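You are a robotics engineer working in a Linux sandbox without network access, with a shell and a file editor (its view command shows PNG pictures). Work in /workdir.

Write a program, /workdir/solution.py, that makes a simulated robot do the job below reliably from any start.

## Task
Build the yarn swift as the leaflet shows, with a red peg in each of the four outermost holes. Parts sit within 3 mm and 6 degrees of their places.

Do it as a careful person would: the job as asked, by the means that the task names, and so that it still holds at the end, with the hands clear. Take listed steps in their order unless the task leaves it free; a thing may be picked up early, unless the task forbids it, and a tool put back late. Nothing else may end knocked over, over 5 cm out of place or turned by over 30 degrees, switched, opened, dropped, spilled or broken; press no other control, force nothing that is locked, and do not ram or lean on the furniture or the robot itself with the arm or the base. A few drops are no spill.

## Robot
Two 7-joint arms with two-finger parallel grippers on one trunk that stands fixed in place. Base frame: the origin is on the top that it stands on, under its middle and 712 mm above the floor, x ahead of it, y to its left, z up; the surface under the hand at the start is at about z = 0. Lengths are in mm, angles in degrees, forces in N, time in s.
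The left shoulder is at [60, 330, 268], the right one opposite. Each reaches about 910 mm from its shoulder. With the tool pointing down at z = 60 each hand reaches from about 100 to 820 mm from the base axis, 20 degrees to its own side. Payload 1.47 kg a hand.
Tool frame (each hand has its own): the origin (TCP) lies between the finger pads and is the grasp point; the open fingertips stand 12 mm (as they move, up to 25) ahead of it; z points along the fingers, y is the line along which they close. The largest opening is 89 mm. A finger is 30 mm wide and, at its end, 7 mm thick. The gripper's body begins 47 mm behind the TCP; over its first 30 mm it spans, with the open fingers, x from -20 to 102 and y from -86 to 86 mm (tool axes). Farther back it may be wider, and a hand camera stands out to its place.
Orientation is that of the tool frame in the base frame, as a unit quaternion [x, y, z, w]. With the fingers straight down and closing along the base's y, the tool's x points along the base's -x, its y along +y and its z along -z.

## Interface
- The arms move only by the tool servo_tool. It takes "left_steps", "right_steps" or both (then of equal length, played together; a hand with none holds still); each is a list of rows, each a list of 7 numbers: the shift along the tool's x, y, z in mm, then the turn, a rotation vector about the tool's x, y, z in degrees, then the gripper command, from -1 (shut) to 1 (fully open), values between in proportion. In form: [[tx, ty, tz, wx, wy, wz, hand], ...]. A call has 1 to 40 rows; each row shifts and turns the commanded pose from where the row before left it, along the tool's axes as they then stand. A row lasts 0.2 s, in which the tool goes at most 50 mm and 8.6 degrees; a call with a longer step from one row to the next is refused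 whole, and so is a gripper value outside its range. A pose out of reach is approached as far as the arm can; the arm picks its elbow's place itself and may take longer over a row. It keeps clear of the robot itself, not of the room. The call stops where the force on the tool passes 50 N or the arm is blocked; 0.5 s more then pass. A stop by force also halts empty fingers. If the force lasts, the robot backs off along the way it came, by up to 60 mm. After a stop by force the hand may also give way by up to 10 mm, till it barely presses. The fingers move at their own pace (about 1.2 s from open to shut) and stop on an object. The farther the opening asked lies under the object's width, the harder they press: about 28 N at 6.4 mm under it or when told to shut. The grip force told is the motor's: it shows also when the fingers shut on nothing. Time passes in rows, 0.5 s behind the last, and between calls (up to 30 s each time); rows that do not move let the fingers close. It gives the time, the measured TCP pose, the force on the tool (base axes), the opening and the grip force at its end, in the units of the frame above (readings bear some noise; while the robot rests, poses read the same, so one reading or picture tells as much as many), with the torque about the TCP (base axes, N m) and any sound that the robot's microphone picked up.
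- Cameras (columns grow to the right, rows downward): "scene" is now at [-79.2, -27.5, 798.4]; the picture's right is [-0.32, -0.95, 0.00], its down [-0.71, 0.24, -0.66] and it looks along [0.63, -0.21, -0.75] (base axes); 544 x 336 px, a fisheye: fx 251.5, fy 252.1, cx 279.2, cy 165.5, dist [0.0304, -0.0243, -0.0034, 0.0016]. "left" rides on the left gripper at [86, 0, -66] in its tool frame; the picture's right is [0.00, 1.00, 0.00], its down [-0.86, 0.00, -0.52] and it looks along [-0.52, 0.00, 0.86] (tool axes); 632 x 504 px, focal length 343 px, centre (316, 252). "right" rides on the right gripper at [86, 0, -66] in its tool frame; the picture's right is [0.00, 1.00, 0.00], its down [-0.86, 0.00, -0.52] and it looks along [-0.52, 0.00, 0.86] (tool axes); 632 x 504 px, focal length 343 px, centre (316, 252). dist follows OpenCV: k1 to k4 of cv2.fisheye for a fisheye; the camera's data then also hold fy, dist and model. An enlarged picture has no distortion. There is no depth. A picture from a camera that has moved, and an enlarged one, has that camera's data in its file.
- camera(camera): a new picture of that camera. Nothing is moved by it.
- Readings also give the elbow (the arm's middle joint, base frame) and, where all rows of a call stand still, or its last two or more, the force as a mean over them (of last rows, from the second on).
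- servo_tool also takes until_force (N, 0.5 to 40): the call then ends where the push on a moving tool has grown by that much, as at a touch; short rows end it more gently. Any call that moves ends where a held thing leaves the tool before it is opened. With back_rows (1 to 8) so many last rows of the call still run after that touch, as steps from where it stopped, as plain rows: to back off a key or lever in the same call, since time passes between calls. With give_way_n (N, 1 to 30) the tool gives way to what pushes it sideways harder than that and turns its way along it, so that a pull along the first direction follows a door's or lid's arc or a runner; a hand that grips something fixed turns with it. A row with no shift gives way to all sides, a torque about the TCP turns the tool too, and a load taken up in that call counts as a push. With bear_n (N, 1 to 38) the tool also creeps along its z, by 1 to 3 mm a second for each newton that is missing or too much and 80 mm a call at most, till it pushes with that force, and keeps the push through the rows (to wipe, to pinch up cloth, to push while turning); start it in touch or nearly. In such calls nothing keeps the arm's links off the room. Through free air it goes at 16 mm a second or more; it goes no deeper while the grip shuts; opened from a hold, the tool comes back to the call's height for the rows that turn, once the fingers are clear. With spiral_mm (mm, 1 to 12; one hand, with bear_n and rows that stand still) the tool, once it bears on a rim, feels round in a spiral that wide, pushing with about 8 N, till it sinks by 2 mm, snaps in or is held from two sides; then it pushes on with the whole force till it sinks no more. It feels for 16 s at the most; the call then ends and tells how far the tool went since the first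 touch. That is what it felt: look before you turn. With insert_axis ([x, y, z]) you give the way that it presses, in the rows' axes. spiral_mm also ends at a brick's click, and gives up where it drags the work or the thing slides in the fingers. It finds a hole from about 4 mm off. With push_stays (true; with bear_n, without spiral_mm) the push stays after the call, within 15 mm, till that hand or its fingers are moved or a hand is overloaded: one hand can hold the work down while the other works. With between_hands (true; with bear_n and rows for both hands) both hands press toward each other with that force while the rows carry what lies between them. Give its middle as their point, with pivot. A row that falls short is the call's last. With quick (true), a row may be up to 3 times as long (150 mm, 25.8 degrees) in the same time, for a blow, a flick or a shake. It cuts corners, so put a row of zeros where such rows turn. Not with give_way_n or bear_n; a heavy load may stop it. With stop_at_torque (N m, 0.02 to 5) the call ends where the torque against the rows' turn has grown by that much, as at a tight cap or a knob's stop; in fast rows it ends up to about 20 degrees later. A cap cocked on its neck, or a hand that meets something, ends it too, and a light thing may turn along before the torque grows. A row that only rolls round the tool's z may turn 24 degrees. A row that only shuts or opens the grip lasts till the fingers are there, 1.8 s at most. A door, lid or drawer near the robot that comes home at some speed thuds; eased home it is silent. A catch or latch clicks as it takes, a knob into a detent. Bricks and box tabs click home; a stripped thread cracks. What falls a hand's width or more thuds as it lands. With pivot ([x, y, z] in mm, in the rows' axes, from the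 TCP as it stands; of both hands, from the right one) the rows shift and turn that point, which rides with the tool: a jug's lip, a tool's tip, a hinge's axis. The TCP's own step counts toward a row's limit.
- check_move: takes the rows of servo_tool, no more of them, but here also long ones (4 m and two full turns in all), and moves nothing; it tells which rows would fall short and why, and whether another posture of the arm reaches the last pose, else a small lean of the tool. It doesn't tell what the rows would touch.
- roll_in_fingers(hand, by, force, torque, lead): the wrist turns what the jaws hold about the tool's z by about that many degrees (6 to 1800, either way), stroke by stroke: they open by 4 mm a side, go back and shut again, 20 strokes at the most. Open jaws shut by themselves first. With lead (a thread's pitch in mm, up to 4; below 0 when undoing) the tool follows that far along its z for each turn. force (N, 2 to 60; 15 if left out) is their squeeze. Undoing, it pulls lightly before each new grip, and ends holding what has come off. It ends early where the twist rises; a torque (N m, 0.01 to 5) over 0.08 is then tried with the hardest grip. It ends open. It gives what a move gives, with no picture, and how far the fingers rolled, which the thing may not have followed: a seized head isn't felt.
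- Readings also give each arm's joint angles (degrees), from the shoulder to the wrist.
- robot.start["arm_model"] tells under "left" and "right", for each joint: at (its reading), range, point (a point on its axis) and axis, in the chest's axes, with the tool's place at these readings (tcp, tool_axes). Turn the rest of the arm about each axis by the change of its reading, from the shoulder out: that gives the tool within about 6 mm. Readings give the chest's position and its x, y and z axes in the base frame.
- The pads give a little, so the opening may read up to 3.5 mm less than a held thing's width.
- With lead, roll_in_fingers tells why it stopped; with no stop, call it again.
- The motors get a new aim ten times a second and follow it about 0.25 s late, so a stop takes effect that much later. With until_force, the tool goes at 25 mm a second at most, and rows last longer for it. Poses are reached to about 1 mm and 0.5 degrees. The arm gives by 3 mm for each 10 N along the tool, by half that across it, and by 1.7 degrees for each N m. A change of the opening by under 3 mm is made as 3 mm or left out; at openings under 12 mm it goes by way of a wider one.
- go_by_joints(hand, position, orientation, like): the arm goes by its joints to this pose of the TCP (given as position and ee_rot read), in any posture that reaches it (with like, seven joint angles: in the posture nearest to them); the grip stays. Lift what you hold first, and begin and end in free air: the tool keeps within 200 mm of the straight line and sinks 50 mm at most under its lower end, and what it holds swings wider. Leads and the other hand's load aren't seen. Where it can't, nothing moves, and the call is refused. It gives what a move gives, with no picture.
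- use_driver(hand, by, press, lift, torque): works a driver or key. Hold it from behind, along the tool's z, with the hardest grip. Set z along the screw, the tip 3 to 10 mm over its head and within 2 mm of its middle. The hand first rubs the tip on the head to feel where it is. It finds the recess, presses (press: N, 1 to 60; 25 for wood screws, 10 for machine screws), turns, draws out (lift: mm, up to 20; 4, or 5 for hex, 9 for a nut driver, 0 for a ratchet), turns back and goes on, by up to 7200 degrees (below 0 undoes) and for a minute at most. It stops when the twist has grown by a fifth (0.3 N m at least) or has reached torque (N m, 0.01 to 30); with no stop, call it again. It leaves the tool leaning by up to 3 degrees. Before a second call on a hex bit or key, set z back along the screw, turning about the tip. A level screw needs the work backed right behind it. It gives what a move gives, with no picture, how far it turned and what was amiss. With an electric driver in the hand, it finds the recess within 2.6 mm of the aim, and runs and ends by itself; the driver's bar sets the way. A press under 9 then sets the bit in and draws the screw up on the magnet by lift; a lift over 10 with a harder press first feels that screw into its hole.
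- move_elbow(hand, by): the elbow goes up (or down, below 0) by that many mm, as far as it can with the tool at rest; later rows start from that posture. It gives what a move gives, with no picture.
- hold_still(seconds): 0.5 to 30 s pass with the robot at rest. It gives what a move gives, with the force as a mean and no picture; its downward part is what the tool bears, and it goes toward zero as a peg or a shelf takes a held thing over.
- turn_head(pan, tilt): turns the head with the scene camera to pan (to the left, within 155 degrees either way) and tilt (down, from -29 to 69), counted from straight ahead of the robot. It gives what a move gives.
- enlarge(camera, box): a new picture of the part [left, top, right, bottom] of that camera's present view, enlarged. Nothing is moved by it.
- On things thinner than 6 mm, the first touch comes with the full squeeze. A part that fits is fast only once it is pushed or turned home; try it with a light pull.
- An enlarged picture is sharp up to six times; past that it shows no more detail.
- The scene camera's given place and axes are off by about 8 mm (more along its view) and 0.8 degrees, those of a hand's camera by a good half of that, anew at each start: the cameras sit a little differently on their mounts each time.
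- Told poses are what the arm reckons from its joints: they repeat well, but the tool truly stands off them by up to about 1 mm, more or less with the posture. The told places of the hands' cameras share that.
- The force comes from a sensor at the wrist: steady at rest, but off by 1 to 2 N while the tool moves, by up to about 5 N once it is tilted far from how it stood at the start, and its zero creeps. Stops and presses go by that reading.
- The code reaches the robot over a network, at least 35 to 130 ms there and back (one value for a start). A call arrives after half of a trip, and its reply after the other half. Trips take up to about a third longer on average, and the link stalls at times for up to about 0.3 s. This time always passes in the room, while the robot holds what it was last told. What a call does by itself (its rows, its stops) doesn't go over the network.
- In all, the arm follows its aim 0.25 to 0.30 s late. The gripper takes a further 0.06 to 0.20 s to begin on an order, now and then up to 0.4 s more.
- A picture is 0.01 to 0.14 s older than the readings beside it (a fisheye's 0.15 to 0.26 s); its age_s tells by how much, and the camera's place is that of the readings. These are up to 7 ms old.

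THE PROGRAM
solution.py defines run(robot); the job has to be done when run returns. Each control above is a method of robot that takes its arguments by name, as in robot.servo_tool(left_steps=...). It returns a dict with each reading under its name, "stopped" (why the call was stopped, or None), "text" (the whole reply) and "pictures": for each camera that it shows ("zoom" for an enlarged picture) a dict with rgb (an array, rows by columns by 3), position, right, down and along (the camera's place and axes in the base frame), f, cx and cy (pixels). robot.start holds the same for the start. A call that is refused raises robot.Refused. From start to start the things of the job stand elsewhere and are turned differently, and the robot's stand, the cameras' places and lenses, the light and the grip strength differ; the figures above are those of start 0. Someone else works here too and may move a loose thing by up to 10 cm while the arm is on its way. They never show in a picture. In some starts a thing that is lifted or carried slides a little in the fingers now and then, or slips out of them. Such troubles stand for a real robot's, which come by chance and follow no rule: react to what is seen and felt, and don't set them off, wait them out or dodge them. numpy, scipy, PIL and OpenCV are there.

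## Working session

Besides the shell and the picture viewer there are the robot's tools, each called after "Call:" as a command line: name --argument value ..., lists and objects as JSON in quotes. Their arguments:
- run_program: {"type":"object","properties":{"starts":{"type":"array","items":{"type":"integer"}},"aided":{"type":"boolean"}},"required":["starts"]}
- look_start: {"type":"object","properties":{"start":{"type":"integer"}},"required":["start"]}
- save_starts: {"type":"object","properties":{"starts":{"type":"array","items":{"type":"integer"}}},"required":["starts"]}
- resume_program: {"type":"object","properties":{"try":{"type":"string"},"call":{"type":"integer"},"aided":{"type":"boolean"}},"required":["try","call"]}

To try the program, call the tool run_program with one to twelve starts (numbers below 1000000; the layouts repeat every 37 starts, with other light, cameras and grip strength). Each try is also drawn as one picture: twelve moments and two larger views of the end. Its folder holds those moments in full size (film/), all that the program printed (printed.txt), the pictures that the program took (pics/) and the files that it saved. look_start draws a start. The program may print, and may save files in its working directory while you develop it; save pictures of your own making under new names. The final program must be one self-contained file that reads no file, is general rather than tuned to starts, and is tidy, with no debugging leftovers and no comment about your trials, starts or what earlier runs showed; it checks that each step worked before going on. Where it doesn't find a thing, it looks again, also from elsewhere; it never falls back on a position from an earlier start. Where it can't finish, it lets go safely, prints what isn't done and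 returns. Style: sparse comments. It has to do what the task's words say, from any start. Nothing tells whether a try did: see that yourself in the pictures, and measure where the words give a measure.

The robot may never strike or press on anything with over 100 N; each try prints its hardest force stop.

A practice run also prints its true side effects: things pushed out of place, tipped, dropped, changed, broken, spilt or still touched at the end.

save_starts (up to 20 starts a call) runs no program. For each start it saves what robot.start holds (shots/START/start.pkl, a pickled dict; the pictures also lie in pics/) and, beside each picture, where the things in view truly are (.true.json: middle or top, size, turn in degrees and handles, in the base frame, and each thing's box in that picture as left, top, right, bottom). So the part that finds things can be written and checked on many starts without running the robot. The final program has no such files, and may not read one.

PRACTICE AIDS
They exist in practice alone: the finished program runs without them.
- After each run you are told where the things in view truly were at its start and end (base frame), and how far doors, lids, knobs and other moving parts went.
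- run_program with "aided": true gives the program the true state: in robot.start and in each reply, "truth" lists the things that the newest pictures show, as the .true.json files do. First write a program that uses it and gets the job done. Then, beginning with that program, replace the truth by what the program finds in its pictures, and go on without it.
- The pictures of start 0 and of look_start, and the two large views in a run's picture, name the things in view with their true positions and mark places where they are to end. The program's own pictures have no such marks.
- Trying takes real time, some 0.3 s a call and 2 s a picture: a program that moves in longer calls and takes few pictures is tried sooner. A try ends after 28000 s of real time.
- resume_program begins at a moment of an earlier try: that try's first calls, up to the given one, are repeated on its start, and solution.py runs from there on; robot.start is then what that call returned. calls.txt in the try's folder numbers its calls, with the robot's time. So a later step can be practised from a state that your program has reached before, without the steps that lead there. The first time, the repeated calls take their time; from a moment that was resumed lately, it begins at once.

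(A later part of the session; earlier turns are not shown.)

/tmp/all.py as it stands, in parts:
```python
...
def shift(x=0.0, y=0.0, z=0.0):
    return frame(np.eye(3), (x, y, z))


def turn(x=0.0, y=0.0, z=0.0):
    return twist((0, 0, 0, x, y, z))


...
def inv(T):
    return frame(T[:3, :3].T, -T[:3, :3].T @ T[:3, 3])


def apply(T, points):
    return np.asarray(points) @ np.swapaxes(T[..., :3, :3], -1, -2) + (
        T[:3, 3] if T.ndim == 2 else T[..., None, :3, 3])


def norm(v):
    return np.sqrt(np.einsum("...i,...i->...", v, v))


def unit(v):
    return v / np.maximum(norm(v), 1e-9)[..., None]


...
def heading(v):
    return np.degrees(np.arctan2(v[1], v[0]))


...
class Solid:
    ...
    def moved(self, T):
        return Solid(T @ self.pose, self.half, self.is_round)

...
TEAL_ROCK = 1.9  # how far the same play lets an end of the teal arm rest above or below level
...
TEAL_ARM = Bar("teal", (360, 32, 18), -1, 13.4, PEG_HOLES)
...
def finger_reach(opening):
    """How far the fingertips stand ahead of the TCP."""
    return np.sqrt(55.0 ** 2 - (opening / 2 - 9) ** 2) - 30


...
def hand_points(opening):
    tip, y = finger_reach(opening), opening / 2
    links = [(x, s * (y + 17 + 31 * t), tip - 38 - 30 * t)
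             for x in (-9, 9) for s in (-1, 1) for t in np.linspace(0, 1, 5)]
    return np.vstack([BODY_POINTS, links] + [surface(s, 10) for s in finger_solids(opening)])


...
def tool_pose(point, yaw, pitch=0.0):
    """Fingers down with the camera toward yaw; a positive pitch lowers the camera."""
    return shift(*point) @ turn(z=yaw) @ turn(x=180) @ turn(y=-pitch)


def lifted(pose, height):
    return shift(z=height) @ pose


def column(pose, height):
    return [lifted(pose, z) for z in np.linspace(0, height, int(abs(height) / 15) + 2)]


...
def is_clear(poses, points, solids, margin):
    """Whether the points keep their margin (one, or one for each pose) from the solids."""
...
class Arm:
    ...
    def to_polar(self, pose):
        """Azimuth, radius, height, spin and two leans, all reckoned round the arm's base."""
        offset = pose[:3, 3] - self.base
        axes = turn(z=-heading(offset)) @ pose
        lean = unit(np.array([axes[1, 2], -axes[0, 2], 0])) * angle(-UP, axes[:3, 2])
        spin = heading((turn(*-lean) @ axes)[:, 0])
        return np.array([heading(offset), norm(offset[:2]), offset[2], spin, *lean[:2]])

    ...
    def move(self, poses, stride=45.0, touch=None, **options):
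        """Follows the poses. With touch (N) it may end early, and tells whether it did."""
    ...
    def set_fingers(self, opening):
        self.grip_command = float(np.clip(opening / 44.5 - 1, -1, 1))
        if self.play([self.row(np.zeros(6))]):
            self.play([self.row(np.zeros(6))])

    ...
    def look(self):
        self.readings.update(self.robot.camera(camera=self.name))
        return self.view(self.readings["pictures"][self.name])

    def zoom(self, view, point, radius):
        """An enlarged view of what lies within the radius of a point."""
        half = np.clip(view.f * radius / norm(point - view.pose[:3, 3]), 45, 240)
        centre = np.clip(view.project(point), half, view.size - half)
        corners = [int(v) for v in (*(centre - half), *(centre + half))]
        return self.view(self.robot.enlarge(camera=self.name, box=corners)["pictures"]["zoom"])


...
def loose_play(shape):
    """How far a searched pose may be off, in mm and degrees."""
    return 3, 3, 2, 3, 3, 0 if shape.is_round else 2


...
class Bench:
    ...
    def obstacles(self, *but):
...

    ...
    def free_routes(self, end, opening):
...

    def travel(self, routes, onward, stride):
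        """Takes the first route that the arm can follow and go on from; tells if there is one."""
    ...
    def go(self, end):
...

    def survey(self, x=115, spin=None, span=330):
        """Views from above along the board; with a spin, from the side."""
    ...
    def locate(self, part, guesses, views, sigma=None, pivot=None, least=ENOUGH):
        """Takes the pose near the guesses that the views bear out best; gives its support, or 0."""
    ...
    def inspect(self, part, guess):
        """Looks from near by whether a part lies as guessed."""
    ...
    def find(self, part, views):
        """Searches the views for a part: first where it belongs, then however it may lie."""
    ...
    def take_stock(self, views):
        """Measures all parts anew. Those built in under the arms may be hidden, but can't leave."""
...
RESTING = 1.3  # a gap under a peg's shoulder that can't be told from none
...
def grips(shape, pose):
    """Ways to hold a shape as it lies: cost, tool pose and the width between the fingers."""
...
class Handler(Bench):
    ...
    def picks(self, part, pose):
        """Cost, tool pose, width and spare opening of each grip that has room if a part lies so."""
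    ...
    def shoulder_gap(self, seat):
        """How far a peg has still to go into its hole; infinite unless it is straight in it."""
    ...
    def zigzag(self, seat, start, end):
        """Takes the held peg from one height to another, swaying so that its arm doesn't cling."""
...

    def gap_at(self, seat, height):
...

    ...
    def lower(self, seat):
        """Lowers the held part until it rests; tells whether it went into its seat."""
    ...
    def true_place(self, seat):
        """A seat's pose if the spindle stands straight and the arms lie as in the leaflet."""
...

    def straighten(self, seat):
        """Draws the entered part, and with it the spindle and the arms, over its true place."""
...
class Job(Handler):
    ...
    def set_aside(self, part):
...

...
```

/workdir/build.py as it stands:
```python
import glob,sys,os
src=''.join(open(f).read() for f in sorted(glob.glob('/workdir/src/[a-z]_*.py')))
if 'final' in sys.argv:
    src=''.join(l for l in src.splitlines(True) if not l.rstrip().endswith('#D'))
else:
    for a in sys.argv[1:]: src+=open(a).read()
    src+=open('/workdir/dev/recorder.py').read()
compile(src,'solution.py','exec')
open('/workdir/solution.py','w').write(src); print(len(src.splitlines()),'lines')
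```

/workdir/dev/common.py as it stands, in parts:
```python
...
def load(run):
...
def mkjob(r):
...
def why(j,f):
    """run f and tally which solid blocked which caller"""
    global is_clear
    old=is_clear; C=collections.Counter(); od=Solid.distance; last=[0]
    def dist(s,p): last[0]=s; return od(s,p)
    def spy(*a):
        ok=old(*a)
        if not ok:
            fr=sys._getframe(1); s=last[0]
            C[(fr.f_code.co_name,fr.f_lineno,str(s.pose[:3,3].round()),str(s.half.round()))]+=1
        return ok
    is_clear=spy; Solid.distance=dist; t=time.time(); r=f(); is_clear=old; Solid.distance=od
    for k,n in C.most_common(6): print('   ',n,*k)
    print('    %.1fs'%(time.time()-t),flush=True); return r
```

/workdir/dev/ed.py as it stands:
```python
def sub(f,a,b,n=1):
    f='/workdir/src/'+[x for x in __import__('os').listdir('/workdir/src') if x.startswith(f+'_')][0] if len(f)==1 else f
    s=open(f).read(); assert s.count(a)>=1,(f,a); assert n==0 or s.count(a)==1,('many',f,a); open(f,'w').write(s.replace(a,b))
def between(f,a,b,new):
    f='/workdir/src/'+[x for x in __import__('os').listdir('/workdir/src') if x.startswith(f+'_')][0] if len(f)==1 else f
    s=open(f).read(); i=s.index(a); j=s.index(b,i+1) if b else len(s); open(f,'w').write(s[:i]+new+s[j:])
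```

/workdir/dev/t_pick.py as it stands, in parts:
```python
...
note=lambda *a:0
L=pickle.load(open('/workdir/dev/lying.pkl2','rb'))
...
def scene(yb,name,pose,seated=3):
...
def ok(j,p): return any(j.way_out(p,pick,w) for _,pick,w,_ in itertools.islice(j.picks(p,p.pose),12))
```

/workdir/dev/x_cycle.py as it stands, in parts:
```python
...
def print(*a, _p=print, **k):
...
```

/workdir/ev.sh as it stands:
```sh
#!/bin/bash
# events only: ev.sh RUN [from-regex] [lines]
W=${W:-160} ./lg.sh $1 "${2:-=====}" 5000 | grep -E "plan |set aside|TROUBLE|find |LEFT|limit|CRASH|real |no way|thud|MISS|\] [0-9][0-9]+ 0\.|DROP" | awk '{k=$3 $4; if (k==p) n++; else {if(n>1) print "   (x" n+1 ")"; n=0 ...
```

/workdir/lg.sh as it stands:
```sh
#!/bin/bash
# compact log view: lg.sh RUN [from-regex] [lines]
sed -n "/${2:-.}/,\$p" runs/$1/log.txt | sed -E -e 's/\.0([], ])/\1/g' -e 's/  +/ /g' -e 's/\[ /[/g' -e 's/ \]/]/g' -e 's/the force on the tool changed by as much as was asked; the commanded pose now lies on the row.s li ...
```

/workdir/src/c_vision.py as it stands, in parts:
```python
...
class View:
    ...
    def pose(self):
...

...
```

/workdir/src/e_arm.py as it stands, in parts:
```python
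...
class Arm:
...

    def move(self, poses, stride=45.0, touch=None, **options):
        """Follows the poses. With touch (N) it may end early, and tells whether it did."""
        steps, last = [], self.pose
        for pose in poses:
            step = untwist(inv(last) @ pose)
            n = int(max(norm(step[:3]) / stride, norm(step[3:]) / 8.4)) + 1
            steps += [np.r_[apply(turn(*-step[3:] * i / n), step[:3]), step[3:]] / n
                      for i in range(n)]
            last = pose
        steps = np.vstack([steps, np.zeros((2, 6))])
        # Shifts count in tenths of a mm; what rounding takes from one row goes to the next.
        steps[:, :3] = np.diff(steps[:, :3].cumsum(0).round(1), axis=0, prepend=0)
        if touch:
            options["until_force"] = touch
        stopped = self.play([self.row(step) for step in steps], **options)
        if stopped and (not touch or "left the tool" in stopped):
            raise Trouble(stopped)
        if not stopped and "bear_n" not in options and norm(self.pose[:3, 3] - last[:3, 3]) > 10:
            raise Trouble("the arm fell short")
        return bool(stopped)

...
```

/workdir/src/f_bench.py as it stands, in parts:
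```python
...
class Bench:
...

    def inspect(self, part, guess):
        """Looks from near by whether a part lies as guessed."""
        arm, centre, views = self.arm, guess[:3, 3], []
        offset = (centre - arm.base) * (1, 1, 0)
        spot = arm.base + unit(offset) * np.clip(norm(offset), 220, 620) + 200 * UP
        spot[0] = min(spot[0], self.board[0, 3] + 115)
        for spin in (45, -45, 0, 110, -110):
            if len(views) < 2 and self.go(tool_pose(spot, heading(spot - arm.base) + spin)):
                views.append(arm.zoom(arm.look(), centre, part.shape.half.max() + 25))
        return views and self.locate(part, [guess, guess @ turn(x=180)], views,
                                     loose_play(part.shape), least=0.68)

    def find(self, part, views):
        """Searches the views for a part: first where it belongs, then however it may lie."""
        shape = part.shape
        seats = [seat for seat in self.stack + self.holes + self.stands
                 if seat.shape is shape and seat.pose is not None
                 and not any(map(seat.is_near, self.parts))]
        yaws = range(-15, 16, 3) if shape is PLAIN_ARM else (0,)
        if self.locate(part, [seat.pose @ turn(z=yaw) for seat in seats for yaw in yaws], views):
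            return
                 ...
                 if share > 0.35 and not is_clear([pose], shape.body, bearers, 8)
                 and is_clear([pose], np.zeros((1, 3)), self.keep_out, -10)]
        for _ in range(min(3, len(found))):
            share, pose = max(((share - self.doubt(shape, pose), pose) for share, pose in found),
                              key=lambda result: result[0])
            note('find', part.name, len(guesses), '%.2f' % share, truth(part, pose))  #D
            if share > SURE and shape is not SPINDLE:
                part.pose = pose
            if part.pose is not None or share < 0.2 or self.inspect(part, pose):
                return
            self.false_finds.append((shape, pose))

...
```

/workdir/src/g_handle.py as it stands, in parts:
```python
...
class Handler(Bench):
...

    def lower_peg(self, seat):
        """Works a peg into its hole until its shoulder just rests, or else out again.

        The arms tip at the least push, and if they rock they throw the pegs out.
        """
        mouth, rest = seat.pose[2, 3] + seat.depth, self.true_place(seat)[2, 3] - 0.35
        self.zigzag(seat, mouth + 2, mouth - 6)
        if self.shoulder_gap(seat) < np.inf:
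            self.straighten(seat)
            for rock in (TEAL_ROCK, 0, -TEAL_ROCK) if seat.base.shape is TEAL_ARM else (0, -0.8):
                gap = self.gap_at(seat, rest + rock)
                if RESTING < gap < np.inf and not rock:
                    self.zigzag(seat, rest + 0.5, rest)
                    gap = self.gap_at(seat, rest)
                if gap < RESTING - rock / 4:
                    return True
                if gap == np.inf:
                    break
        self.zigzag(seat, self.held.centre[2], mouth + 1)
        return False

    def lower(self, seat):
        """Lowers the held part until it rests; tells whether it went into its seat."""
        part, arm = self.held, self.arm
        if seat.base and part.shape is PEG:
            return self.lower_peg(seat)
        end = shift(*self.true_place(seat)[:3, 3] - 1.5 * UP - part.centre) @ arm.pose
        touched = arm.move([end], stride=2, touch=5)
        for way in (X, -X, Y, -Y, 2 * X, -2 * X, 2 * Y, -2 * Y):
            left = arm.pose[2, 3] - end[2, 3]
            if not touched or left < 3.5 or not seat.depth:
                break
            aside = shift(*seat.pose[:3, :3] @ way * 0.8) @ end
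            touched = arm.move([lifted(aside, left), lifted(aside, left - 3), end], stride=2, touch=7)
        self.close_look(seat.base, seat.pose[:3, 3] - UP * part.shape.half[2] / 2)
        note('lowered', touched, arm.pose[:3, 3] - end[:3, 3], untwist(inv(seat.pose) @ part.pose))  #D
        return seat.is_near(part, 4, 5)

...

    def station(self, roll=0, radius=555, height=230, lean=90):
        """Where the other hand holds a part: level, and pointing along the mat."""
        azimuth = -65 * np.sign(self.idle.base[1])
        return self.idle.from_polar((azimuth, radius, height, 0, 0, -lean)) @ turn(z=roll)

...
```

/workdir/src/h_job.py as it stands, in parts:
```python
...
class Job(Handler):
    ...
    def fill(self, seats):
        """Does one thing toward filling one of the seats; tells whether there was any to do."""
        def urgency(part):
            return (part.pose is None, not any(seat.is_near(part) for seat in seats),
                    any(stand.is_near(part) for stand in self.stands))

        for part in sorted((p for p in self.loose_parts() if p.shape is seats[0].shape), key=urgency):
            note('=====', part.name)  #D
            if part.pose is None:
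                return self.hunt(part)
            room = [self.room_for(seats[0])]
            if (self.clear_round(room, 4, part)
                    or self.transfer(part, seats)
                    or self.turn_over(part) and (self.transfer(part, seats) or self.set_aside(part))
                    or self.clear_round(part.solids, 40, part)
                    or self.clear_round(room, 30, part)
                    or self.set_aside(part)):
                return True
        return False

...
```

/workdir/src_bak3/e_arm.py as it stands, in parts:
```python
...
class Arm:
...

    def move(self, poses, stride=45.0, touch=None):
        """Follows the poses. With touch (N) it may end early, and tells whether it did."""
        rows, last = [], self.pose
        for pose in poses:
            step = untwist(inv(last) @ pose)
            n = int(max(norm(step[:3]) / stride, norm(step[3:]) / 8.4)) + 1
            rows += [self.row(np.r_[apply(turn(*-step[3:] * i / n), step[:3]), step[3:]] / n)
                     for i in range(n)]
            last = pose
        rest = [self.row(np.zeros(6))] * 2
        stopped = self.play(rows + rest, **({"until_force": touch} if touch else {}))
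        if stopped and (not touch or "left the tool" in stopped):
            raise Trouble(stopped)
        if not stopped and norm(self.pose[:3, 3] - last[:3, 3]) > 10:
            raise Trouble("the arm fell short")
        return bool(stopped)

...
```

```bash
cd /workdir && ls runs/*/views.pkl | wc -l; df -h . | tail -1; timeout 500 python dev/rel.py $(ls runs/03[56]*/views.pkl | cut -d/ -f2)
```

```text
66
/dev/vda        252G   14G   68G  17% /
start18 t+ n1 g0.2 z101>101 F-0.3 | t- n2 g0.5 z102>101 F-0.4 | p+ n3 g0.3 z100>101 F-0.6 | p- n4 g0.3 z102>101 F-0.2
start19 t+ n1 g0.9 z102>101 F-0.7 | t- n2 g0.1 z101>101 F-0.5 | p+ n3 g0.0 z101>101 F-0.8 | p- n4 g0.2 z101>101 F-0.3
start20 t+ n1 g0.5 z102>101 F-0.2 | t- n2 g-0.1 z101>101 F0.1 | p+ n3 g0.2 z101>101 F-0.2 | p- n4 g0.1 z100>101 F-0.2
start25 t+ n1 g1.2 z100>99 F0.0 | t- n2 g0.2 z102>103 F0.2 | p+ n3 g-0.2 z101>101 F-0.1 | p- n4 g0.1 z101>101 F0.0
start30 t+ n1 g1.2 z104>101 F0.4 | t- n2 g0.9 z103>101 F0.1 | p- n3 g-0.2 z101>101 F-0.2 | p+ n4 g0.7 z100>101 F0.8
start32 t+ n1 g-0.3 z99>99 F-0.1 | t- n2 g-0.2 z103>103 F0.0 | p+ n3 g0.3 z101>101 F-0.2 | p- n4 g0.3 z102>101 F-0.5
start33 t+ n1 g0.2 z100>100 F-0.4 | t- n2 g0.4 z102>102 F-0.5 | p+ n3 g-0.0 z100>101 F-0.2 | p- n4 g0.3 z102>101 F0.0
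start34 t+ n1 g0.0 z101>101 F0.8 | t- n2 g0.3 z101>101 F0.8 | p+ n3 g0.3 z101>101 F0.8 | p- n4 g0.4 z101>101 F0.7
start35 t+ n1 g0.3 z101>101 F0.3 | t- n2 g0.4 z103>103 F0.5 | p+ n3 g0.2 z101>101 F0.3 | p- n4 g-0.2 z100>101 F0.4 | t+ n4 g0.7 z99>99 F0.3
start36 t+ n1 g-0.2 z101>101 F0.1 | t- n2 g-0.2 z101>101 F0.5 | p+ n3 g0.2 z100>101 F0.4 | p- n4 g-0.2 z101>101 F0.9
start38 t+ n1 g0.1 z102>102 F-0.1 | t- n2 g0.2 z99>99 F-0.6 | p- n3 g-0.1 z101>101 F-0.7 | p+ n4 g0.8 z101>101 F-0.4
start42 t+ n1 g1.0 z99>101 F1.0 | t- n2 g0.1 z100>101 F1.4 | p+ n3 g-0.4 z99>101 F0.8 | p- n4 g0.2 z101>101 F0.5
start47 t+ n1 g-0.4 z101>101 F0.2 | t- n2 g0.4 z101>101 F-0.2 | p+ n3 g-0.0 z100>101 F0.3
start51 
start59 
start67 t+ n1 g0.3 z99>99 F0.5 | t- n2 g1.5 z101>78 F1.0 KICK | t+ n1 g0.0 z99>99 F0.9 | t- n2 g0.5 z103>103 F1.0 | t+ n1 g-0.5 z103>103 F1.3
```

```bash
cd /workdir && for r in runs/03[56]*; do echo -n "${r:9}: "; grep -E "\] gap |===== peg" $r/log.txt | sed -E 's/.*===== peg.*/|/; s/.*gap (-?[0-9.]+) \((-?[0-9.]+)\) z ([0-9.]+).*/\1@\3/' | awk -F@ '$1=="|"||$1<6{printf "%s ",$0} END{print ""}' | sed -E 's/(\| )+/| /g'; done
```

```text
start18: | 2.1@102.7 0.6@100.7 | 2.2@102.5 1.2@101.3 | 0.5@99.7 | 0.5@101.2 
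start19: | 1.1@102.5 | 1.8@102.5 -0.0@100.5 | -0.7@100.2 | 0.4@101.0 
start20: | 0.9@101.8 | 2.6@102.7 0.6@100.6 | 0.6@100.6 | 0.7@100.2 
start25: | 2.8@102.4 0.9@100.2 | 0.4@102.2 | 0.4@101.1 | 0.2@101.0 
start30: | 1.2@102.9 | 0.9@102.1 | -0.3@100.1 | 0.7@100.4 
start32: | 4.2@103.1 2.0@100.9 1.7@100.7 0.1@98.3 | 0.2@102.4 | 0.7@100.7 | 0.7@101.2 
start33: | 1.3@102.6 0.2@100.2 | 1.3@102.5 0.3@101.7 | 0.3@100.2 | 0.6@101.7 
start34: | 1.7@102.3 0.3@100.2 | 1.5@102.3 0.1@100.0 | 0.5@100.6 | 0.5@101.0 
start35: | 1.9@102.4 0.6@101.3 | 0.6@102.3 | 0.7@100.7 | 0.3@100.1 | 4.2@102.4 2.1@100.2 3.3@101.2 0.9@98.9 
start36: | 2.1@102.8 0.1@100.9 | 1.9@102.8 0.4@100.9 | 0.5@100.5 | 0.3@100.7 
start38: | 0.7@103.0 | 3.9@103.1 1.6@100.8 1.9@100.7 0.6@98.4 | 0.0@100.4 | 0.4@100.3 
start42: | 1.3@102.6 1.0@100.7 | 1.6@102.6 0.6@100.6 | -0.3@99.9 | 0.3@101.1 
start47: | 1.9@102.3 0.3@100.4 | 2.0@102.1 0.9@101.1 | 0.4@100.2 | 
start51: 
start59: 
start67: | 4.1@103.2 2.2@100.6 2.4@100.8 0.2@98.8 | 0.9@102.6 1.0@100.9 | 1.2@102.8 1.3@100.5 | 3.5@102.1 2.5@101.0 2.5@100.9 0.6@98.7 | 0.5@102.1 | 0.1@102.1 | 
```

```bash
cd /workdir && python - <<'E'
exec(open('dev/ed.py').read())
between('g','    def lower_peg(self, seat):','    def lower(self, seat):','''    def settle(self, seat):
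        """Lowers an entered peg in stages; tells whether its shoulder came to rest on the arm."""
        rest, before = self.true_place(seat)[2, 3] - 0.35, -np.inf
        for rock in (TEAL_ROCK, 0, -TEAL_ROCK) if seat.base.shape is TEAL_ARM else (0, -0.8):
            gap = self.gap_at(seat, rest + rock)
            if RESTING < gap < np.inf and not rock:
                self.zigzag(seat, rest + 0.5, rest)
                gap = self.gap_at(seat, rest)
            if gap == np.inf:
                break
            now = self.held.centre[2] - gap
            if before - now > 1.4:  # the arm gave way, and may want to come back up
                if self.gap_at(seat, before + 0.5) < RESTING + 0.3:
                    return True
                gap = self.gap_at(seat, rest + rock)
            if gap < RESTING - rock / 4:
                return True
            before = now
        return False

    def lower_peg(self, seat):
        """Works a peg into its hole until its shoulder just rests, or else out again.

        The arms tip at the least push, and if they rock they throw the pegs out.
        """
        mouth = seat.pose[2, 3] + seat.depth
        self.zigzag(seat, mouth + 2, mouth - 6)
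        if self.shoulder_gap(seat) < np.inf:
            self.straighten(seat)
            if self.settle(seat):
                return True
        self.zigzag(seat, self.held.centre[2], mouth + 1)
        return False

''')
between('f','    def inspect(self, part, guess):','    def find(self, part, views):','''    def inspect(self, part, guess, far_views):
        """Looks from near by, if the hand gets there, whether a part lies as guessed."""
        arm, centre, views = self.arm, guess[:3, 3], []
        offset = (centre - arm.base) * (1, 1, 0)
        x, y, _ = arm.base + unit(offset) * np.clip(norm(offset), 220, 620)
        for aside, spin in itertools.product((0, 100), (45, -45, 0, 110, -110)):
            spot = np.array([min(x + aside, self.board[0, 3] + 115), y, 200])
            if len(views) < 2 and self.go(tool_pose(spot, heading(spot - arm.base) + spin)):
                views.append(arm.zoom(arm.look(), centre, part.shape.half.max() + 25))
        return self.locate(part, [guess, guess @ turn(x=180)], views or far_views,
                           loose_play(part.shape), least=0.68)

''')
sub('f','self.inspect(part, pose)','self.inspect(part, pose, views)')
E
cat src/c_vision.py | sed -n 1,40p
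cat > /tmp/c.py <<'E'
exec(open('/workdir/dev/common.py').read())
R=load('036_start51'); r=R[-1]; j=mkjob(r); j.setbacks=0
c=j.parts[3]; print(c.pose.round(2), j.foot.centre)
why(j,lambda:print(len(list(j.picks(c,c.pose)))))
E
timeout 200 python /tmp/c.py
```

```text
# ---------------------------------------------------------------- measuring in pictures

RANDOM = np.random.default_rng(0)
CAMERA_MOUNT = shift(86.4, 0, -66) @ turn(y=-31.15) @ turn(z=90)


def finger_reach(opening):
    """How far the fingertips stand ahead of the TCP."""
    return np.sqrt(55.0 ** 2 - (opening / 2 - 9) ** 2) - 30


def finger_solids(opening):
    tip, y = finger_reach(opening), opening / 2
    solids = []
    for s in (-1, 1):
        solids += [box((-15, 15), (s * y, s * (y + 6.5)), (tip - 42, tip)),
                   box((-9, 9), (s * (y + 5), s * (y + 14)), (tip - 40, tip - 7)),
                   box((-14, 14), (s * (y + 1), s * (y + 19)), (-47, tip - 37))]
    return solids


def log_tones(rgb):
    """Per pixel log(R/G), log(B/G) and log(G)."""
    r, g, b = cv2.split(np.log(rgb + 8))
    return cv2.merge([r - g, b - g, g])


class View:
    """A hand camera's picture. All views share the array that holds the camera's mount error."""

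    def __init__(self, picture, mount_error, tcp, opening):
        self.rgb = np.asarray(picture["rgb"], np.uint8)
        self.mount_error, self.opening = mount_error, opening
        axes = np.column_stack([picture[k] for k in ("right", "down", "along")])
        self.tool = frame(Rotation.from_matrix(axes @ CAMERA_MOUNT[:3, :3].T).as_matrix(), tcp)
        self.f = picture["f"]
        self.centre = np.array([picture["cx"], picture["cy"]]) - 0.5
        self.size = np.array(self.rgb.shape[1::-1])
Traceback (most recent call last):
  File "/tmp/c.py", line 3, in <module>
    c=j.parts[3]; print(c.pose.round(2), j.foot.centre)
                        ^^^^^^^^^^^^
AttributeError: 'NoneType' object has no attribute 'round'
```

```bash
cd /workdir && ./ev.sh 036_start51 "DROP" 400 | tail -22; cat > /tmp/c.py <<'E'
exec(open('/workdir/dev/common.py').read())
R=load('036_start51'); r=[r for r in R if r['parts'] and r['parts'][3][1] is not None][-1]; j=mkjob(r); j.setbacks=0
c=j.parts[3]; print(r['id'],c.pose.round(2), j.foot.centre)
why(j,lambda:print(len(list(j.picks(c,c.pose)))))
E
timeout 200 python /tmp/c.py
```

```text
   (x4)
[139 237] find cross foot 8 0.91 T [279 -245 35] -167.0/26 e[-1. -1.1 0.5]
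[140 237] plan cross foot 4 0 24 [0. 0. 30.] [18.6 274.2 52.4 -4.4 24.9 -7.3] [16.5 279. 32.7 -16.5 -0. 0.] z 102
[169 276] plan spindle 0 0 24 [0.1 -0.1 50.] [62.8 426.3 83.1 -2.9 0.4 -0.3] [19.4 237.9 86.4 -4.3 0. -0.] z 133
[182 293] MISS spindle [62 63] 1 0.84 [0.5 0.1 0.2 -0. -0. -0.] T [256 49 100] -90.0/0 e[-0.2 -0.2 0.5]
[201 314] plan collar 6.6 0 24 [0. 0. 30.] [58.6 101.2 36.7 2.1 -13.2 23.] [19.4 241. 61.5 -4.3 2.2 29.9] z 112
[209 323] MISS collar [74 75 76 77] 1 0.51 [-0. -0. -0. 0. -0. 0.] T [72 -212 11] 178.0/0 e[44.8 -34.2 4.7]
[209 323] TROUBLE the collar isn't where it was seen
[224 343] MISS collar [78 79 80 81] 1 0.14 [0.5 0.2 -0.7 -0.2 -0.2 0.] T [72 -212 11] 178.0/0 e[213. -39.3 29.6]
[224 343] find collar 4 0.74 T [72 -212 11] 178.0/0 e[0.4 -0.8 1.3]
[224 343] no way
[233 360] plan collar 3.8 0 24 [0. 0. 30.] [83. 121.2 32.8 -39.6 19.3 23.5] [18.8 240.6 62.5 -33.7 16.7 25.] z 63
[249 383] .servo_tool None thud [239.6 -213.1 139] [0.8 0.4 0.1] 54.1
[250 384] DROP collar [239.5 -213. 138.9]
[250 384] TROUBLE test drop
[266 404] MISS collar [92 93 94 95] 1 0.03 [2.2 -2.7 -0.9 0. -0. -0.] T [228 -206 17] 134.0/0 e[-153. -9.1 23.2]
[266 404] MISS collar [92 93 94 95] 1 0.20 [-0.2 0.1 -0.5 -0.2 0.1 -0.] T [228 -206 17] 134.0/0 e[56.3 -45.5 23.8]
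[266 404] find collar 4 0.76 T [228 -206 17] 134.0/0 e[-0.2 -1.1 0.9]
[274 418] no plan collar 0 0 0.0
[274 418] set aside collar
[274 418] no plan collar 0 0 0.0
[274 418] real 529 cpu 92 pictures 100
95 [[  -1.     -0.03    0.     72.67]
 [   0.03   -1.      0.   -212.42]
 [   0.      0.      1.     41.04]
 [   0.      0.      0.      1.  ]] [ 284.54 -251.45   18.34]
15
    12 picks 1368 [  60. -330.  165.] [ 69.  69. 165.]
    12 picks 1372 [  60. -330.  165.] [ 69.  69. 165.]
    6 picks 1368 [-25.   0. 445.] [ 50.  50. 355.]
    1 picks 1368 [  60. -330.  165.] [ 47.  47. 165.]
    1 is_clear 698 [  60. -330.  165.] [ 69.  69. 165.]
    0.1s
```

```bash
cd /workdir && grep "locate collar" runs/036_start51/log.txt | tail -1; cat > /tmp/c.py <<'E'
exec(open('/workdir/dev/common.py').read())
R=load('036_start51'); r=R[-1]; j=mkjob(r); j.setbacks=0
c=j.parts[3]; c.pose=shift(228,-206,17)
why(j,lambda:print(len(list(j.picks(c,c.pose)))))
print([ (p.name,p.centre.round()) for p in j.parts if p.pose is not None])
for sx in (-1,1):
  for sy in (-1,1):
    print(sx,sy)
    for dy in (41,45,50,55,60,70):
        row=[]
        for dx in (41,45,50,55,60,70):
            c.pose=shift(285+sx*dx,-250+sy*dy,17); row.append(len(list(j.picks(c,c.pose))))
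        print(dy,row)
E
timeout 200 python /tmp/c.py
```

```text
[274 418] locate collar [97, 99] 2 0.97 [ 0.   0.6 -0.3  1.  -1.  -0. ] T [228.0, -206.0, 17.0] 134.0/0 e[-0.2 -0.4  0.6]
0
    63 picks 1372 [ 284. -186.   18.] [45. 20. 12.]
    57 picks 1368 [ 219. -252.   18.] [45. 20. 12.]
    50 is_clear 698 [ 284. -186.   18.] [45. 20. 12.]
    4 picks 1368 [ 285. -251.   54.] [ 6.  6. 44.]
    3 picks 1368 [ 285. -317.   18.] [45. 20. 12.]
    1 is_clear 698 [ 285. -251.   54.] [ 6.  6. 44.]
    0.1s
[('bottom foot', array([ 285., -252.,   18.])), ('cross foot', array([ 285., -251.,   19.])), ('spindle', array([ 285., -251.,   54.])), ('collar', array([ 228., -206.,   17.])), ('plain arm', array([147.,  29.,  15.])), ('teal arm', array([ 172., -545.,   15.])), ('peg', array([ 254., -481.,   53.])), ('peg', array([ 344., -481.,   53.])), ('peg', array([ 254., -566.,   53.])), ('peg', array([ 344., -566.,   53.]))]
-1 -1
41 [0, 0, 0, 0, 4, 2]
45 [0, 0, 0, 0, 6, 9]
50 [0, 0, 0, 0, 8, 10]
55 [0, 0, 0, 0, 12, 17]
60 [0, 0, 1, 9, 18, 24]
70 [2, 6, 18, 26, 30, 38]
-1 1
41 [0, 0, 0, 0, 6, 4]
45 [0, 0, 0, 0, 8, 12]
50 [0, 0, 0, 0, 13, 26]
55 [0, 0, 0, 4, 21, 38]
60 [6, 12, 20, 32, 52, 71]
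70 [2, 13, 26, 37, 56, 80]
1 -1
41 [0, 0, 0, 0, 6, 4]
45 [0, 0, 0, 0, 15, 19]
50 [0, 0, 0, 0, 24, 29]
55 [0, 0, 0, 1, 38, 44]
60 [0, 0, 4, 15, 57, 58]
70 [1, 6, 15, 27, 70, 70]
1 1
41 [0, 0, 0, 0, 8, 10]
45 [0, 0, 0, 0, 16, 20]
50 [0, 0, 0, 0, 29, 38]
55 [0, 0, 0, 4, 45, 50]
60 [7, 11, 22, 31, 73, 75]
70 [5, 15, 25, 34, 75, 77]
```

```bash
cd /workdir && cat dev/t_pick.py dev/x_drop.py; cat dev/recorder.py
```

```text
exec(open('/workdir/dev/common.py').read())
note=lambda *a:0
L=pickle.load(open('/workdir/dev/lying.pkl2','rb'))
if not os.path.exists('/tmp/bases.pkl'): pickle.dump({s:load(r)[-1] for s,r in((-1,'030_start7'),(1,'030_start10'))},open('/tmp/bases.pkl','wb'))
B=pickle.load(open('/tmp/bases.pkl','rb'))
def scene(yb,name,pose,seated=3):
    j=mkjob(B[np.sign(yb)]); j.board=shift(265,yb); j.furnish(); j.list_parts()
    j.parked=j.idle.pose
    if name=='spindle':
        j.parts[1].pose=j.stack[0].pose; p=j.spindle
    else:
        for q,s in zip(j.parts[1:],j.stack): q.pose=s.pose
        H=sorted(j.holes,key=lambda h:-norm(h.pose[:3,3]-pose[:3,3]))
        for q,s in list(zip(j.parts[7:],H))[:seated]: q.pose=s.pose
        p=j.parts[6]
    p.pose=pose; return j,p
def ok(j,p): return any(j.way_out(p,pick,w) for _,pick,w,_ in itertools.islice(j.picks(p,p.pose),12))

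# practice only: lets go of parts on the way, to exercise the recovery
_move = Arm.move
_D = dict(rng=None, seen={})
def _drop_move(self, poses, stride=45.0, touch=None):
    j = _S['job']
    if j.held is not None and self is j.arm and stride == 30 and id(j.held) not in _D['seen']:
        if _D['rng'] is None: _D['rng'] = np.random.default_rng(int(abs(self.mount_error[0]) * 1e6))
        _D['seen'][id(j.held)] = 1
        if _D['rng'].random() < 0.55:
            k = int(_D['rng'].integers(1, len(poses)))
            _move(self, poses[:k], 15)
            self.grip_command = float((self.opening + 14) / 44.5 - 1)
            with suppress(Trouble): _move(self, poses[k:k + 1], stride)
            self.set_fingers(0)
            note('DROP', j.held.name, self.pose[:3, 3])
            raise Trouble('test drop')
    return _move(self, poses, stride, touch)
Arm.move = _drop_move
def print(*a, _p=print, **k):
    if k or not str(a[0]).startswith('Looking'): _p(*a, **k)


# ================================================================ development only
import pickle, time, traceback
np.set_printoptions(precision=1, suppress=True, linewidth=200)
_LOG = open('log.txt', 'w')
_REC = open('views.pkl', 'wb')
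_S = dict(truth={}, n=0, job=None, calls=0, t=0)
_NAMES = {'cross foot': 'swift cross foot', 'collar': 'swift collar', 'plain arm': 'plain swift arm', 'teal arm': 'teal swift arm',
          'peg': 'swift peg', 'spindle': 'swift spindle', 'bottom foot': 'swift bottom foot'}
def note(*a):
    print('[%d %.0f]' % (_S['calls'], _S['t']), *a, file=_LOG, flush=True)
def moved(a, b):
    return np.r_[b[:3, 3] - a[:3, 3], untwist(b @ inv(a))[3:]]
def truth(part, pose):
    c = [t for t in _S['truth'] or [] if t['name'] == _NAMES[part.name]]
    if not c or pose is None: return ''
    t = min(c, key=lambda t: norm(pose[:3, 3] - t['centre']))
    return 'T %s %s/%s e%s' % (t['centre'], t['yaw'], t['tilt'], np.round(pose[:3, 3] - t['centre'], 1))
class _Robot:
    def __init__(s, r): s._r = r; s.start = r.start; s.Refused = r.Refused
    def __getattr__(s, name):
        f = getattr(s._r, name)
        def call(**kw):
            _S['calls'] += 1
            r = f(**kw)
            _S['t'] = r.get('t', _S['t'])
            if name == 'camera': _S['truth'] = r.get('truth')
            if name == 'check_move':
                if 'fall short' in r['text']: note('   .check', r['text'][:150])
            elif r.get('stopped') or r.get('heard') or 'out of reach' in r['text'] and name != 'move_elbow':
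                h = _S['job'].arm.name if _S['job'].arm else 'right'
                note('   .%s' % name, r.get('stopped'), r.get('heard', ''), 'OUT OF REACH' * ('out of reach' in r['text']), r.get(h + '_position'), r.get(h + '_contact_force'), r.get(h + '_opening'))
            return r
        return call
_view = Arm.view
def _rec_view(self, picture):
    v = _view(self, picture); v.id = _S['n']; _S['n'] += 1
    j = _S['job']
    pickle.dump(dict(id=v.id, png=cv2.imencode('.png', v.rgb, [cv2.IMWRITE_PNG_COMPRESSION, 1])[1], pic={k: x for k, x in picture.items() if k != 'rgb'},
                     tool=self.pose, opening=self.opening, mount=self.mount_error.copy(), truth=_S['truth'], tint=getattr(j, 'tint', None), board=j.board,
                     parts=[(p.name, p.pose) for p in j.parts], held=j.parts.index(j.held) if j.held else None, in_hand=getattr(j, 'in_hand', None), arm=self.name,
                     readings={k: x for k, x in self.readings.items() if k not in ('pictures', 'truth', 'text')}), _REC)
    _REC.flush()
    return v
Arm.view = _rec_view
_init = Job.__init__
def _job_init(self, robot):
    _init(self, robot); _S['job'] = self
Job.__init__ = _job_init
_run = run
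def run(robot):
    t0, c0 = time.time(), time.process_time()
    try:
        _run(_Robot(robot))
    except Exception:
        note('CRASH', traceback.format_exc()); print('CRASH', traceback.format_exc()[-200:])
    note('real %.0f cpu %.0f pictures %d' % (time.time() - t0, time.process_time() - c0, _S['n']))
```

```bash
cd /workdir && python - <<'E'
exec(open('dev/ed.py').read())
sub('g','''    def station(self, roll=0,''','''    def drags(self, part):
        """Paths of the shut fingertips that draw a part to where it has more grips."""
        shape, solids = part.shape, self.obstacles(part) + self.ground
        body, slides = apply(part.pose, shape.body), []
        for way, distance in itertools.product(range(0, 360, 15), (30, 70, 140, 260)):
            slide = [shift(*apply(turn(z=way), X) * d) for d in range(0, distance + 1, 10)]
            if is_clear(slide[1:], body, solids, -3):
                count = len(list(itertools.islice(self.picks(part, slide[-1] @ part.pose), 30)))
                slides += [(distance / 5 - count, slide)] if count > 5 else []
        for _, slide in sorted(slides, key=lambda option: option[0]):
            for pitch, spot, yaw in itertools.product((0, 25, -25), (0, 0.7, -0.7), range(0, 360, 30)):
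                top = apply(part.pose, shape.axis * shape.half * spot)
                top[2] = body[norm((body - top)[:, :2]) < 12, 2].max()
                press = tool_pose(top, yaw, pitch) @ shift(-15 * np.sign(pitch), 0, -finger_reach(0))
                path = column(press, 80)[::-1] + [step @ press for step in slide]
                path += column(path[-1], 80)
                if (max(map(self.arm.strain, (press, path[-1]))) < 8
                        and is_clear(path, hand_points(0), solids, 1.5)):
                    yield path

    def drag(self, part):
        """Draws a part out of a corner; tells whether there was a way to try."""
        arm = self.arm
        for path in itertools.islice(self.drags(part), 0, 40, 4):
            arm.set_fingers(0)
            if self.travel(self.free_routes(path[0], 0), path, 45):
                note('drag', part.name, arm.to_polar(path[0]), moved(path[0], path[-1]))  #D
                if arm.move([lifted(path[0], -50), lifted(path[0], -86)], stride=3, touch=4):
                    pressing = lifted(arm.pose, -1.5)
                    arm.move([pressing, path[-1] @ inv(path[0]) @ pressing], stride=4, touch=14)
                arm.move([lifted(arm.pose, 80)], stride=15)
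                self.take_stock(self.survey())
                return True
        return False

    def station(self, roll=0,''')
sub('h','''                    or self.set_aside(part)):''','''                    or self.set_aside(part)
                    or self.drag(part)):''')
E
cat > dev/t_drag.py <<'E'
exec(open('/workdir/dev/t_pick.py').read())
print(L[0][:2],len(L[0]))
for n,item in enumerate(L):
    yb,name,pose=[x for x in item if not isinstance(x,str) or x in('peg','spindle')][:3]
    j,p=scene(yb,name,pose)
    if ok(j,p): continue
    t=time.time(); path=next(j.drags(p),None)
    print(n,name,yb,(pose[:3,3]-(0,yb,0)).round(),pose[:3,2].round(1),'->',None if path is None else (j.arm.to_polar(path[0]).round(),moved(path[0],path[-1])[:2].round()),'%.1fs'%(time.time()-t),flush=True)
E
timeout 560 python dev/t_drag.py
```

```text
('020_start0', -400) 4
2 peg -350 [403.  37.  17.] [-0.1  1.   0. ] -> None 2.9s
10 peg 249 [414. -79.  43.] [ 0.1 -0.6  0.8] -> (array([-24., 389., 178.,  84.,  -0.,  -0.]), array([ 0., 30.])) 3.6s
17 peg 249 [409. -21.  15.] [-0.  1.  0.] -> None 2.2s
18 peg 249 [342. -89.  16.] [ 0.7 -0.7  0. ] -> None 3.4s
20 peg -353 [375.  64.  16.] [ 0.9 -0.3 -0. ] -> None 2.4s
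23 peg -353 [417.  67.  27.] [ 0.2 -0.9  0.4] -> (array([  2., 364., 160.,  88.,  -0.,  -0.]), array([-29.,  -8.])) 6.6s
33 peg -345 [379.  61.  16.] [-0.4 -1.   0. ] -> None 4.5s
35 peg -345 [401. 100.  16.] [ 0.1 -1.   0. ] -> None 8.0s
37 peg -300 [328. -61.  25.] [-0.1 -1.  -0.2] -> (array([-13., 272., 133.,  73.,  -0.,  -0.]), array([-18., -68.])) 6.3s
39 peg -300 [408. -10.  15.] [-0. -1.  0.] -> None 1.7s
42 peg -345 [387.  55.  18.] [-0.6 -0.8  0. ] -> None 3.2s
```

```bash
cd /workdir && python - <<'E'
exec(open('dev/ed.py').read())
sub('g','''            for pitch, spot, yaw in itertools.product((0, 25, -25), (0, 0.7, -0.7), range(0, 360, 30)):''','''            for pitch, spot, yaw in itertools.product((0, 30, -30, -48), (0, 0.8, -0.8),
                                                      range(0, 360, 20)):''')
E
cat >> dev/t_drag.py <<'E'
    if path is None: why(j,lambda:next(j.drags(p),None))
E
sed -i 's/most_common(6)/most_common(int(os.environ.get("N",6)))/' dev/common.py; N=4 timeout 570 python dev/t_drag.py; grep -n "is_clear(slide\[1:\]\|is_clear(path, hand_points(0)" /tmp/all.py
```

```text
('020_start0', -400) 4
2 peg -350 [403.  37.  17.] [-0.1  1.   0. ] -> None 2.5s
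    1573 picks 1368 [ 354. -281.   61.] [82. 16.  9.]
    631 is_clear 698 [ 354. -281.   61.] [82. 16.  9.]
    578 drags 1690 [ 354. -281.   61.] [82. 16.  9.]
    509 picks 1368 [ 350. -350.   18.] [45. 20. 12.]
    2.9s
10 peg 249 [414. -79.  43.] [ 0.1 -0.6  0.8] -> (array([-24., 389., 178.,  84.,  -0.,  -0.]), array([ 0., 30.])) 2.8s
17 peg 249 [409. -21.  15.] [-0.  1.  0.] -> None 1.9s
    722 picks 1368 [265. 249. -47.] [140. 380.  53.]
    613 picks 1368 [354. 180.  61.] [82. 16.  9.]
    525 picks 1368 [354. 318.  61.] [82. 16.  9.]
    507 picks 1368 [350. 249.  18.] [45. 20. 12.]
    2.2s
18 peg 249 [342. -89.  16.] [ 0.7 -0.7  0. ] -> None 2.8s
    2286 picks 1368 [354. 180.  61.] [82. 16.  9.]
    444 is_clear 698 [354. 180.  61.] [82. 16.  9.]
    417 picks 1368 [   0.    0. -100.] [1500. 1500.  100.]
    304 drags 1690 [354. 180.  61.] [82. 16.  9.]
    3.2s
20 peg -353 [375.  64.  16.] [ 0.9 -0.3 -0. ] -> None 2.0s
    1083 picks 1368 [ 354. -284.   61.] [82. 16.  9.]
    364 is_clear 698 [ 354. -284.   61.] [82. 16.  9.]
    293 picks 1368 [ 350. -353.   18.] [45. 20. 12.]
    293 drags 1690 [ 354. -284.   61.] [82. 16.  9.]
    2.3s
23 peg -353 [417.  67.  27.] [ 0.2 -0.9  0.4] -> (array([  2., 365., 164., 118., -26., -14.]), array([-29.,  -8.])) 5.6s
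33 peg -345 [379.  61.  16.] [-0.4 -1.   0. ] -> None 4.8s
    2621 picks 1368 [ 354. -276.   61.] [82. 16.  9.]
    1864 picks 1368 [ 265. -345.  -47.] [140. 380.  53.]
    1260 is_clear 698 [ 354. -276.   61.] [82. 16.  9.]
    1140 drags 1690 [ 354. -276.   61.] [82. 16.  9.]
    5.7s
35 peg -345 [401. 100.  16.] [ 0.1 -1.   0. ] -> None 9.1s
    5069 picks 1368 [ 354. -276.   61.] [82. 16.  9.]
    3425 is_clear 698 [ 354. -276.   61.] [82. 16.  9.]
    3122 drags 1690 [ 354. -276.   61.] [82. 16.  9.]
    1430 picks 1368 [ 265. -345.  -47.] [140. 380.  53.]
    10.5s
37 peg -300 [328. -61.  25.] [-0.1 -1.  -0.2] -> (array([-14., 272., 133.,  74.,  -0.,  -0.]), array([-18., -68.])) 6.3s
39 peg -300 [408. -10.  15.] [-0. -1.  0.] -> None 1.8s
    655 picks 1368 [ 354. -369.   61.] [82. 16.  9.]
    570 picks 1368 [ 265. -300.  -47.] [140. 380.  53.]
    543 picks 1368 [ 350. -300.   18.] [45. 20. 12.]
    506 picks 1368 [ 354. -231.   61.] [82. 16.  9.]
    2.2s
42 peg -345 [387.  55.  18.] [-0.6 -0.8  0. ] -> None 3.4s
    2588 picks 1368 [ 354. -276.   61.] [82. 16.  9.]
    615 is_clear 698 [ 354. -276.   61.] [82. 16.  9.]
    572 drags 1690 [ 354. -276.   61.] [82. 16.  9.]
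    359 picks 1368 [ 285. -345.   54.] [ 6.  6. 44.]
    4.0s
1678:            if is_clear(slide[1:], body, solids, -3):
1690:                        and is_clear(path, hand_points(0), solids, 1.5)):
```

```bash
cd /workdir && python - <<'E'
exec(open('dev/ed.py').read())
sub('g','''            for pitch, spot, yaw in itertools.product((0, 30, -30, -48), (0, 0.8, -0.8),
                                                      range(0, 360, 20)):''','''            for pitch, spot, yaw in itertools.product((0, 30, -30), (0, 0.8, -0.8), range(0, 360, 20)):''')
sub('g','(30, 70, 140, 260)','(30, 70, 140)')
sub('g','if count > 5 else','if count > 1 else')
sub('e','''    def move(self, poses, stride=45.0, touch=None, **options):''','''    def move(self, poses, stride=45.0, touch=None):''')
sub('e','''        if touch:
            options["until_force"] = touch
''','''        options = {"until_force": touch} if touch else {}
''')
sub('e','''if not stopped and "bear_n" not in options and norm''','''if not stopped and norm''')
E
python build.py
```

```text
1974 lines
```

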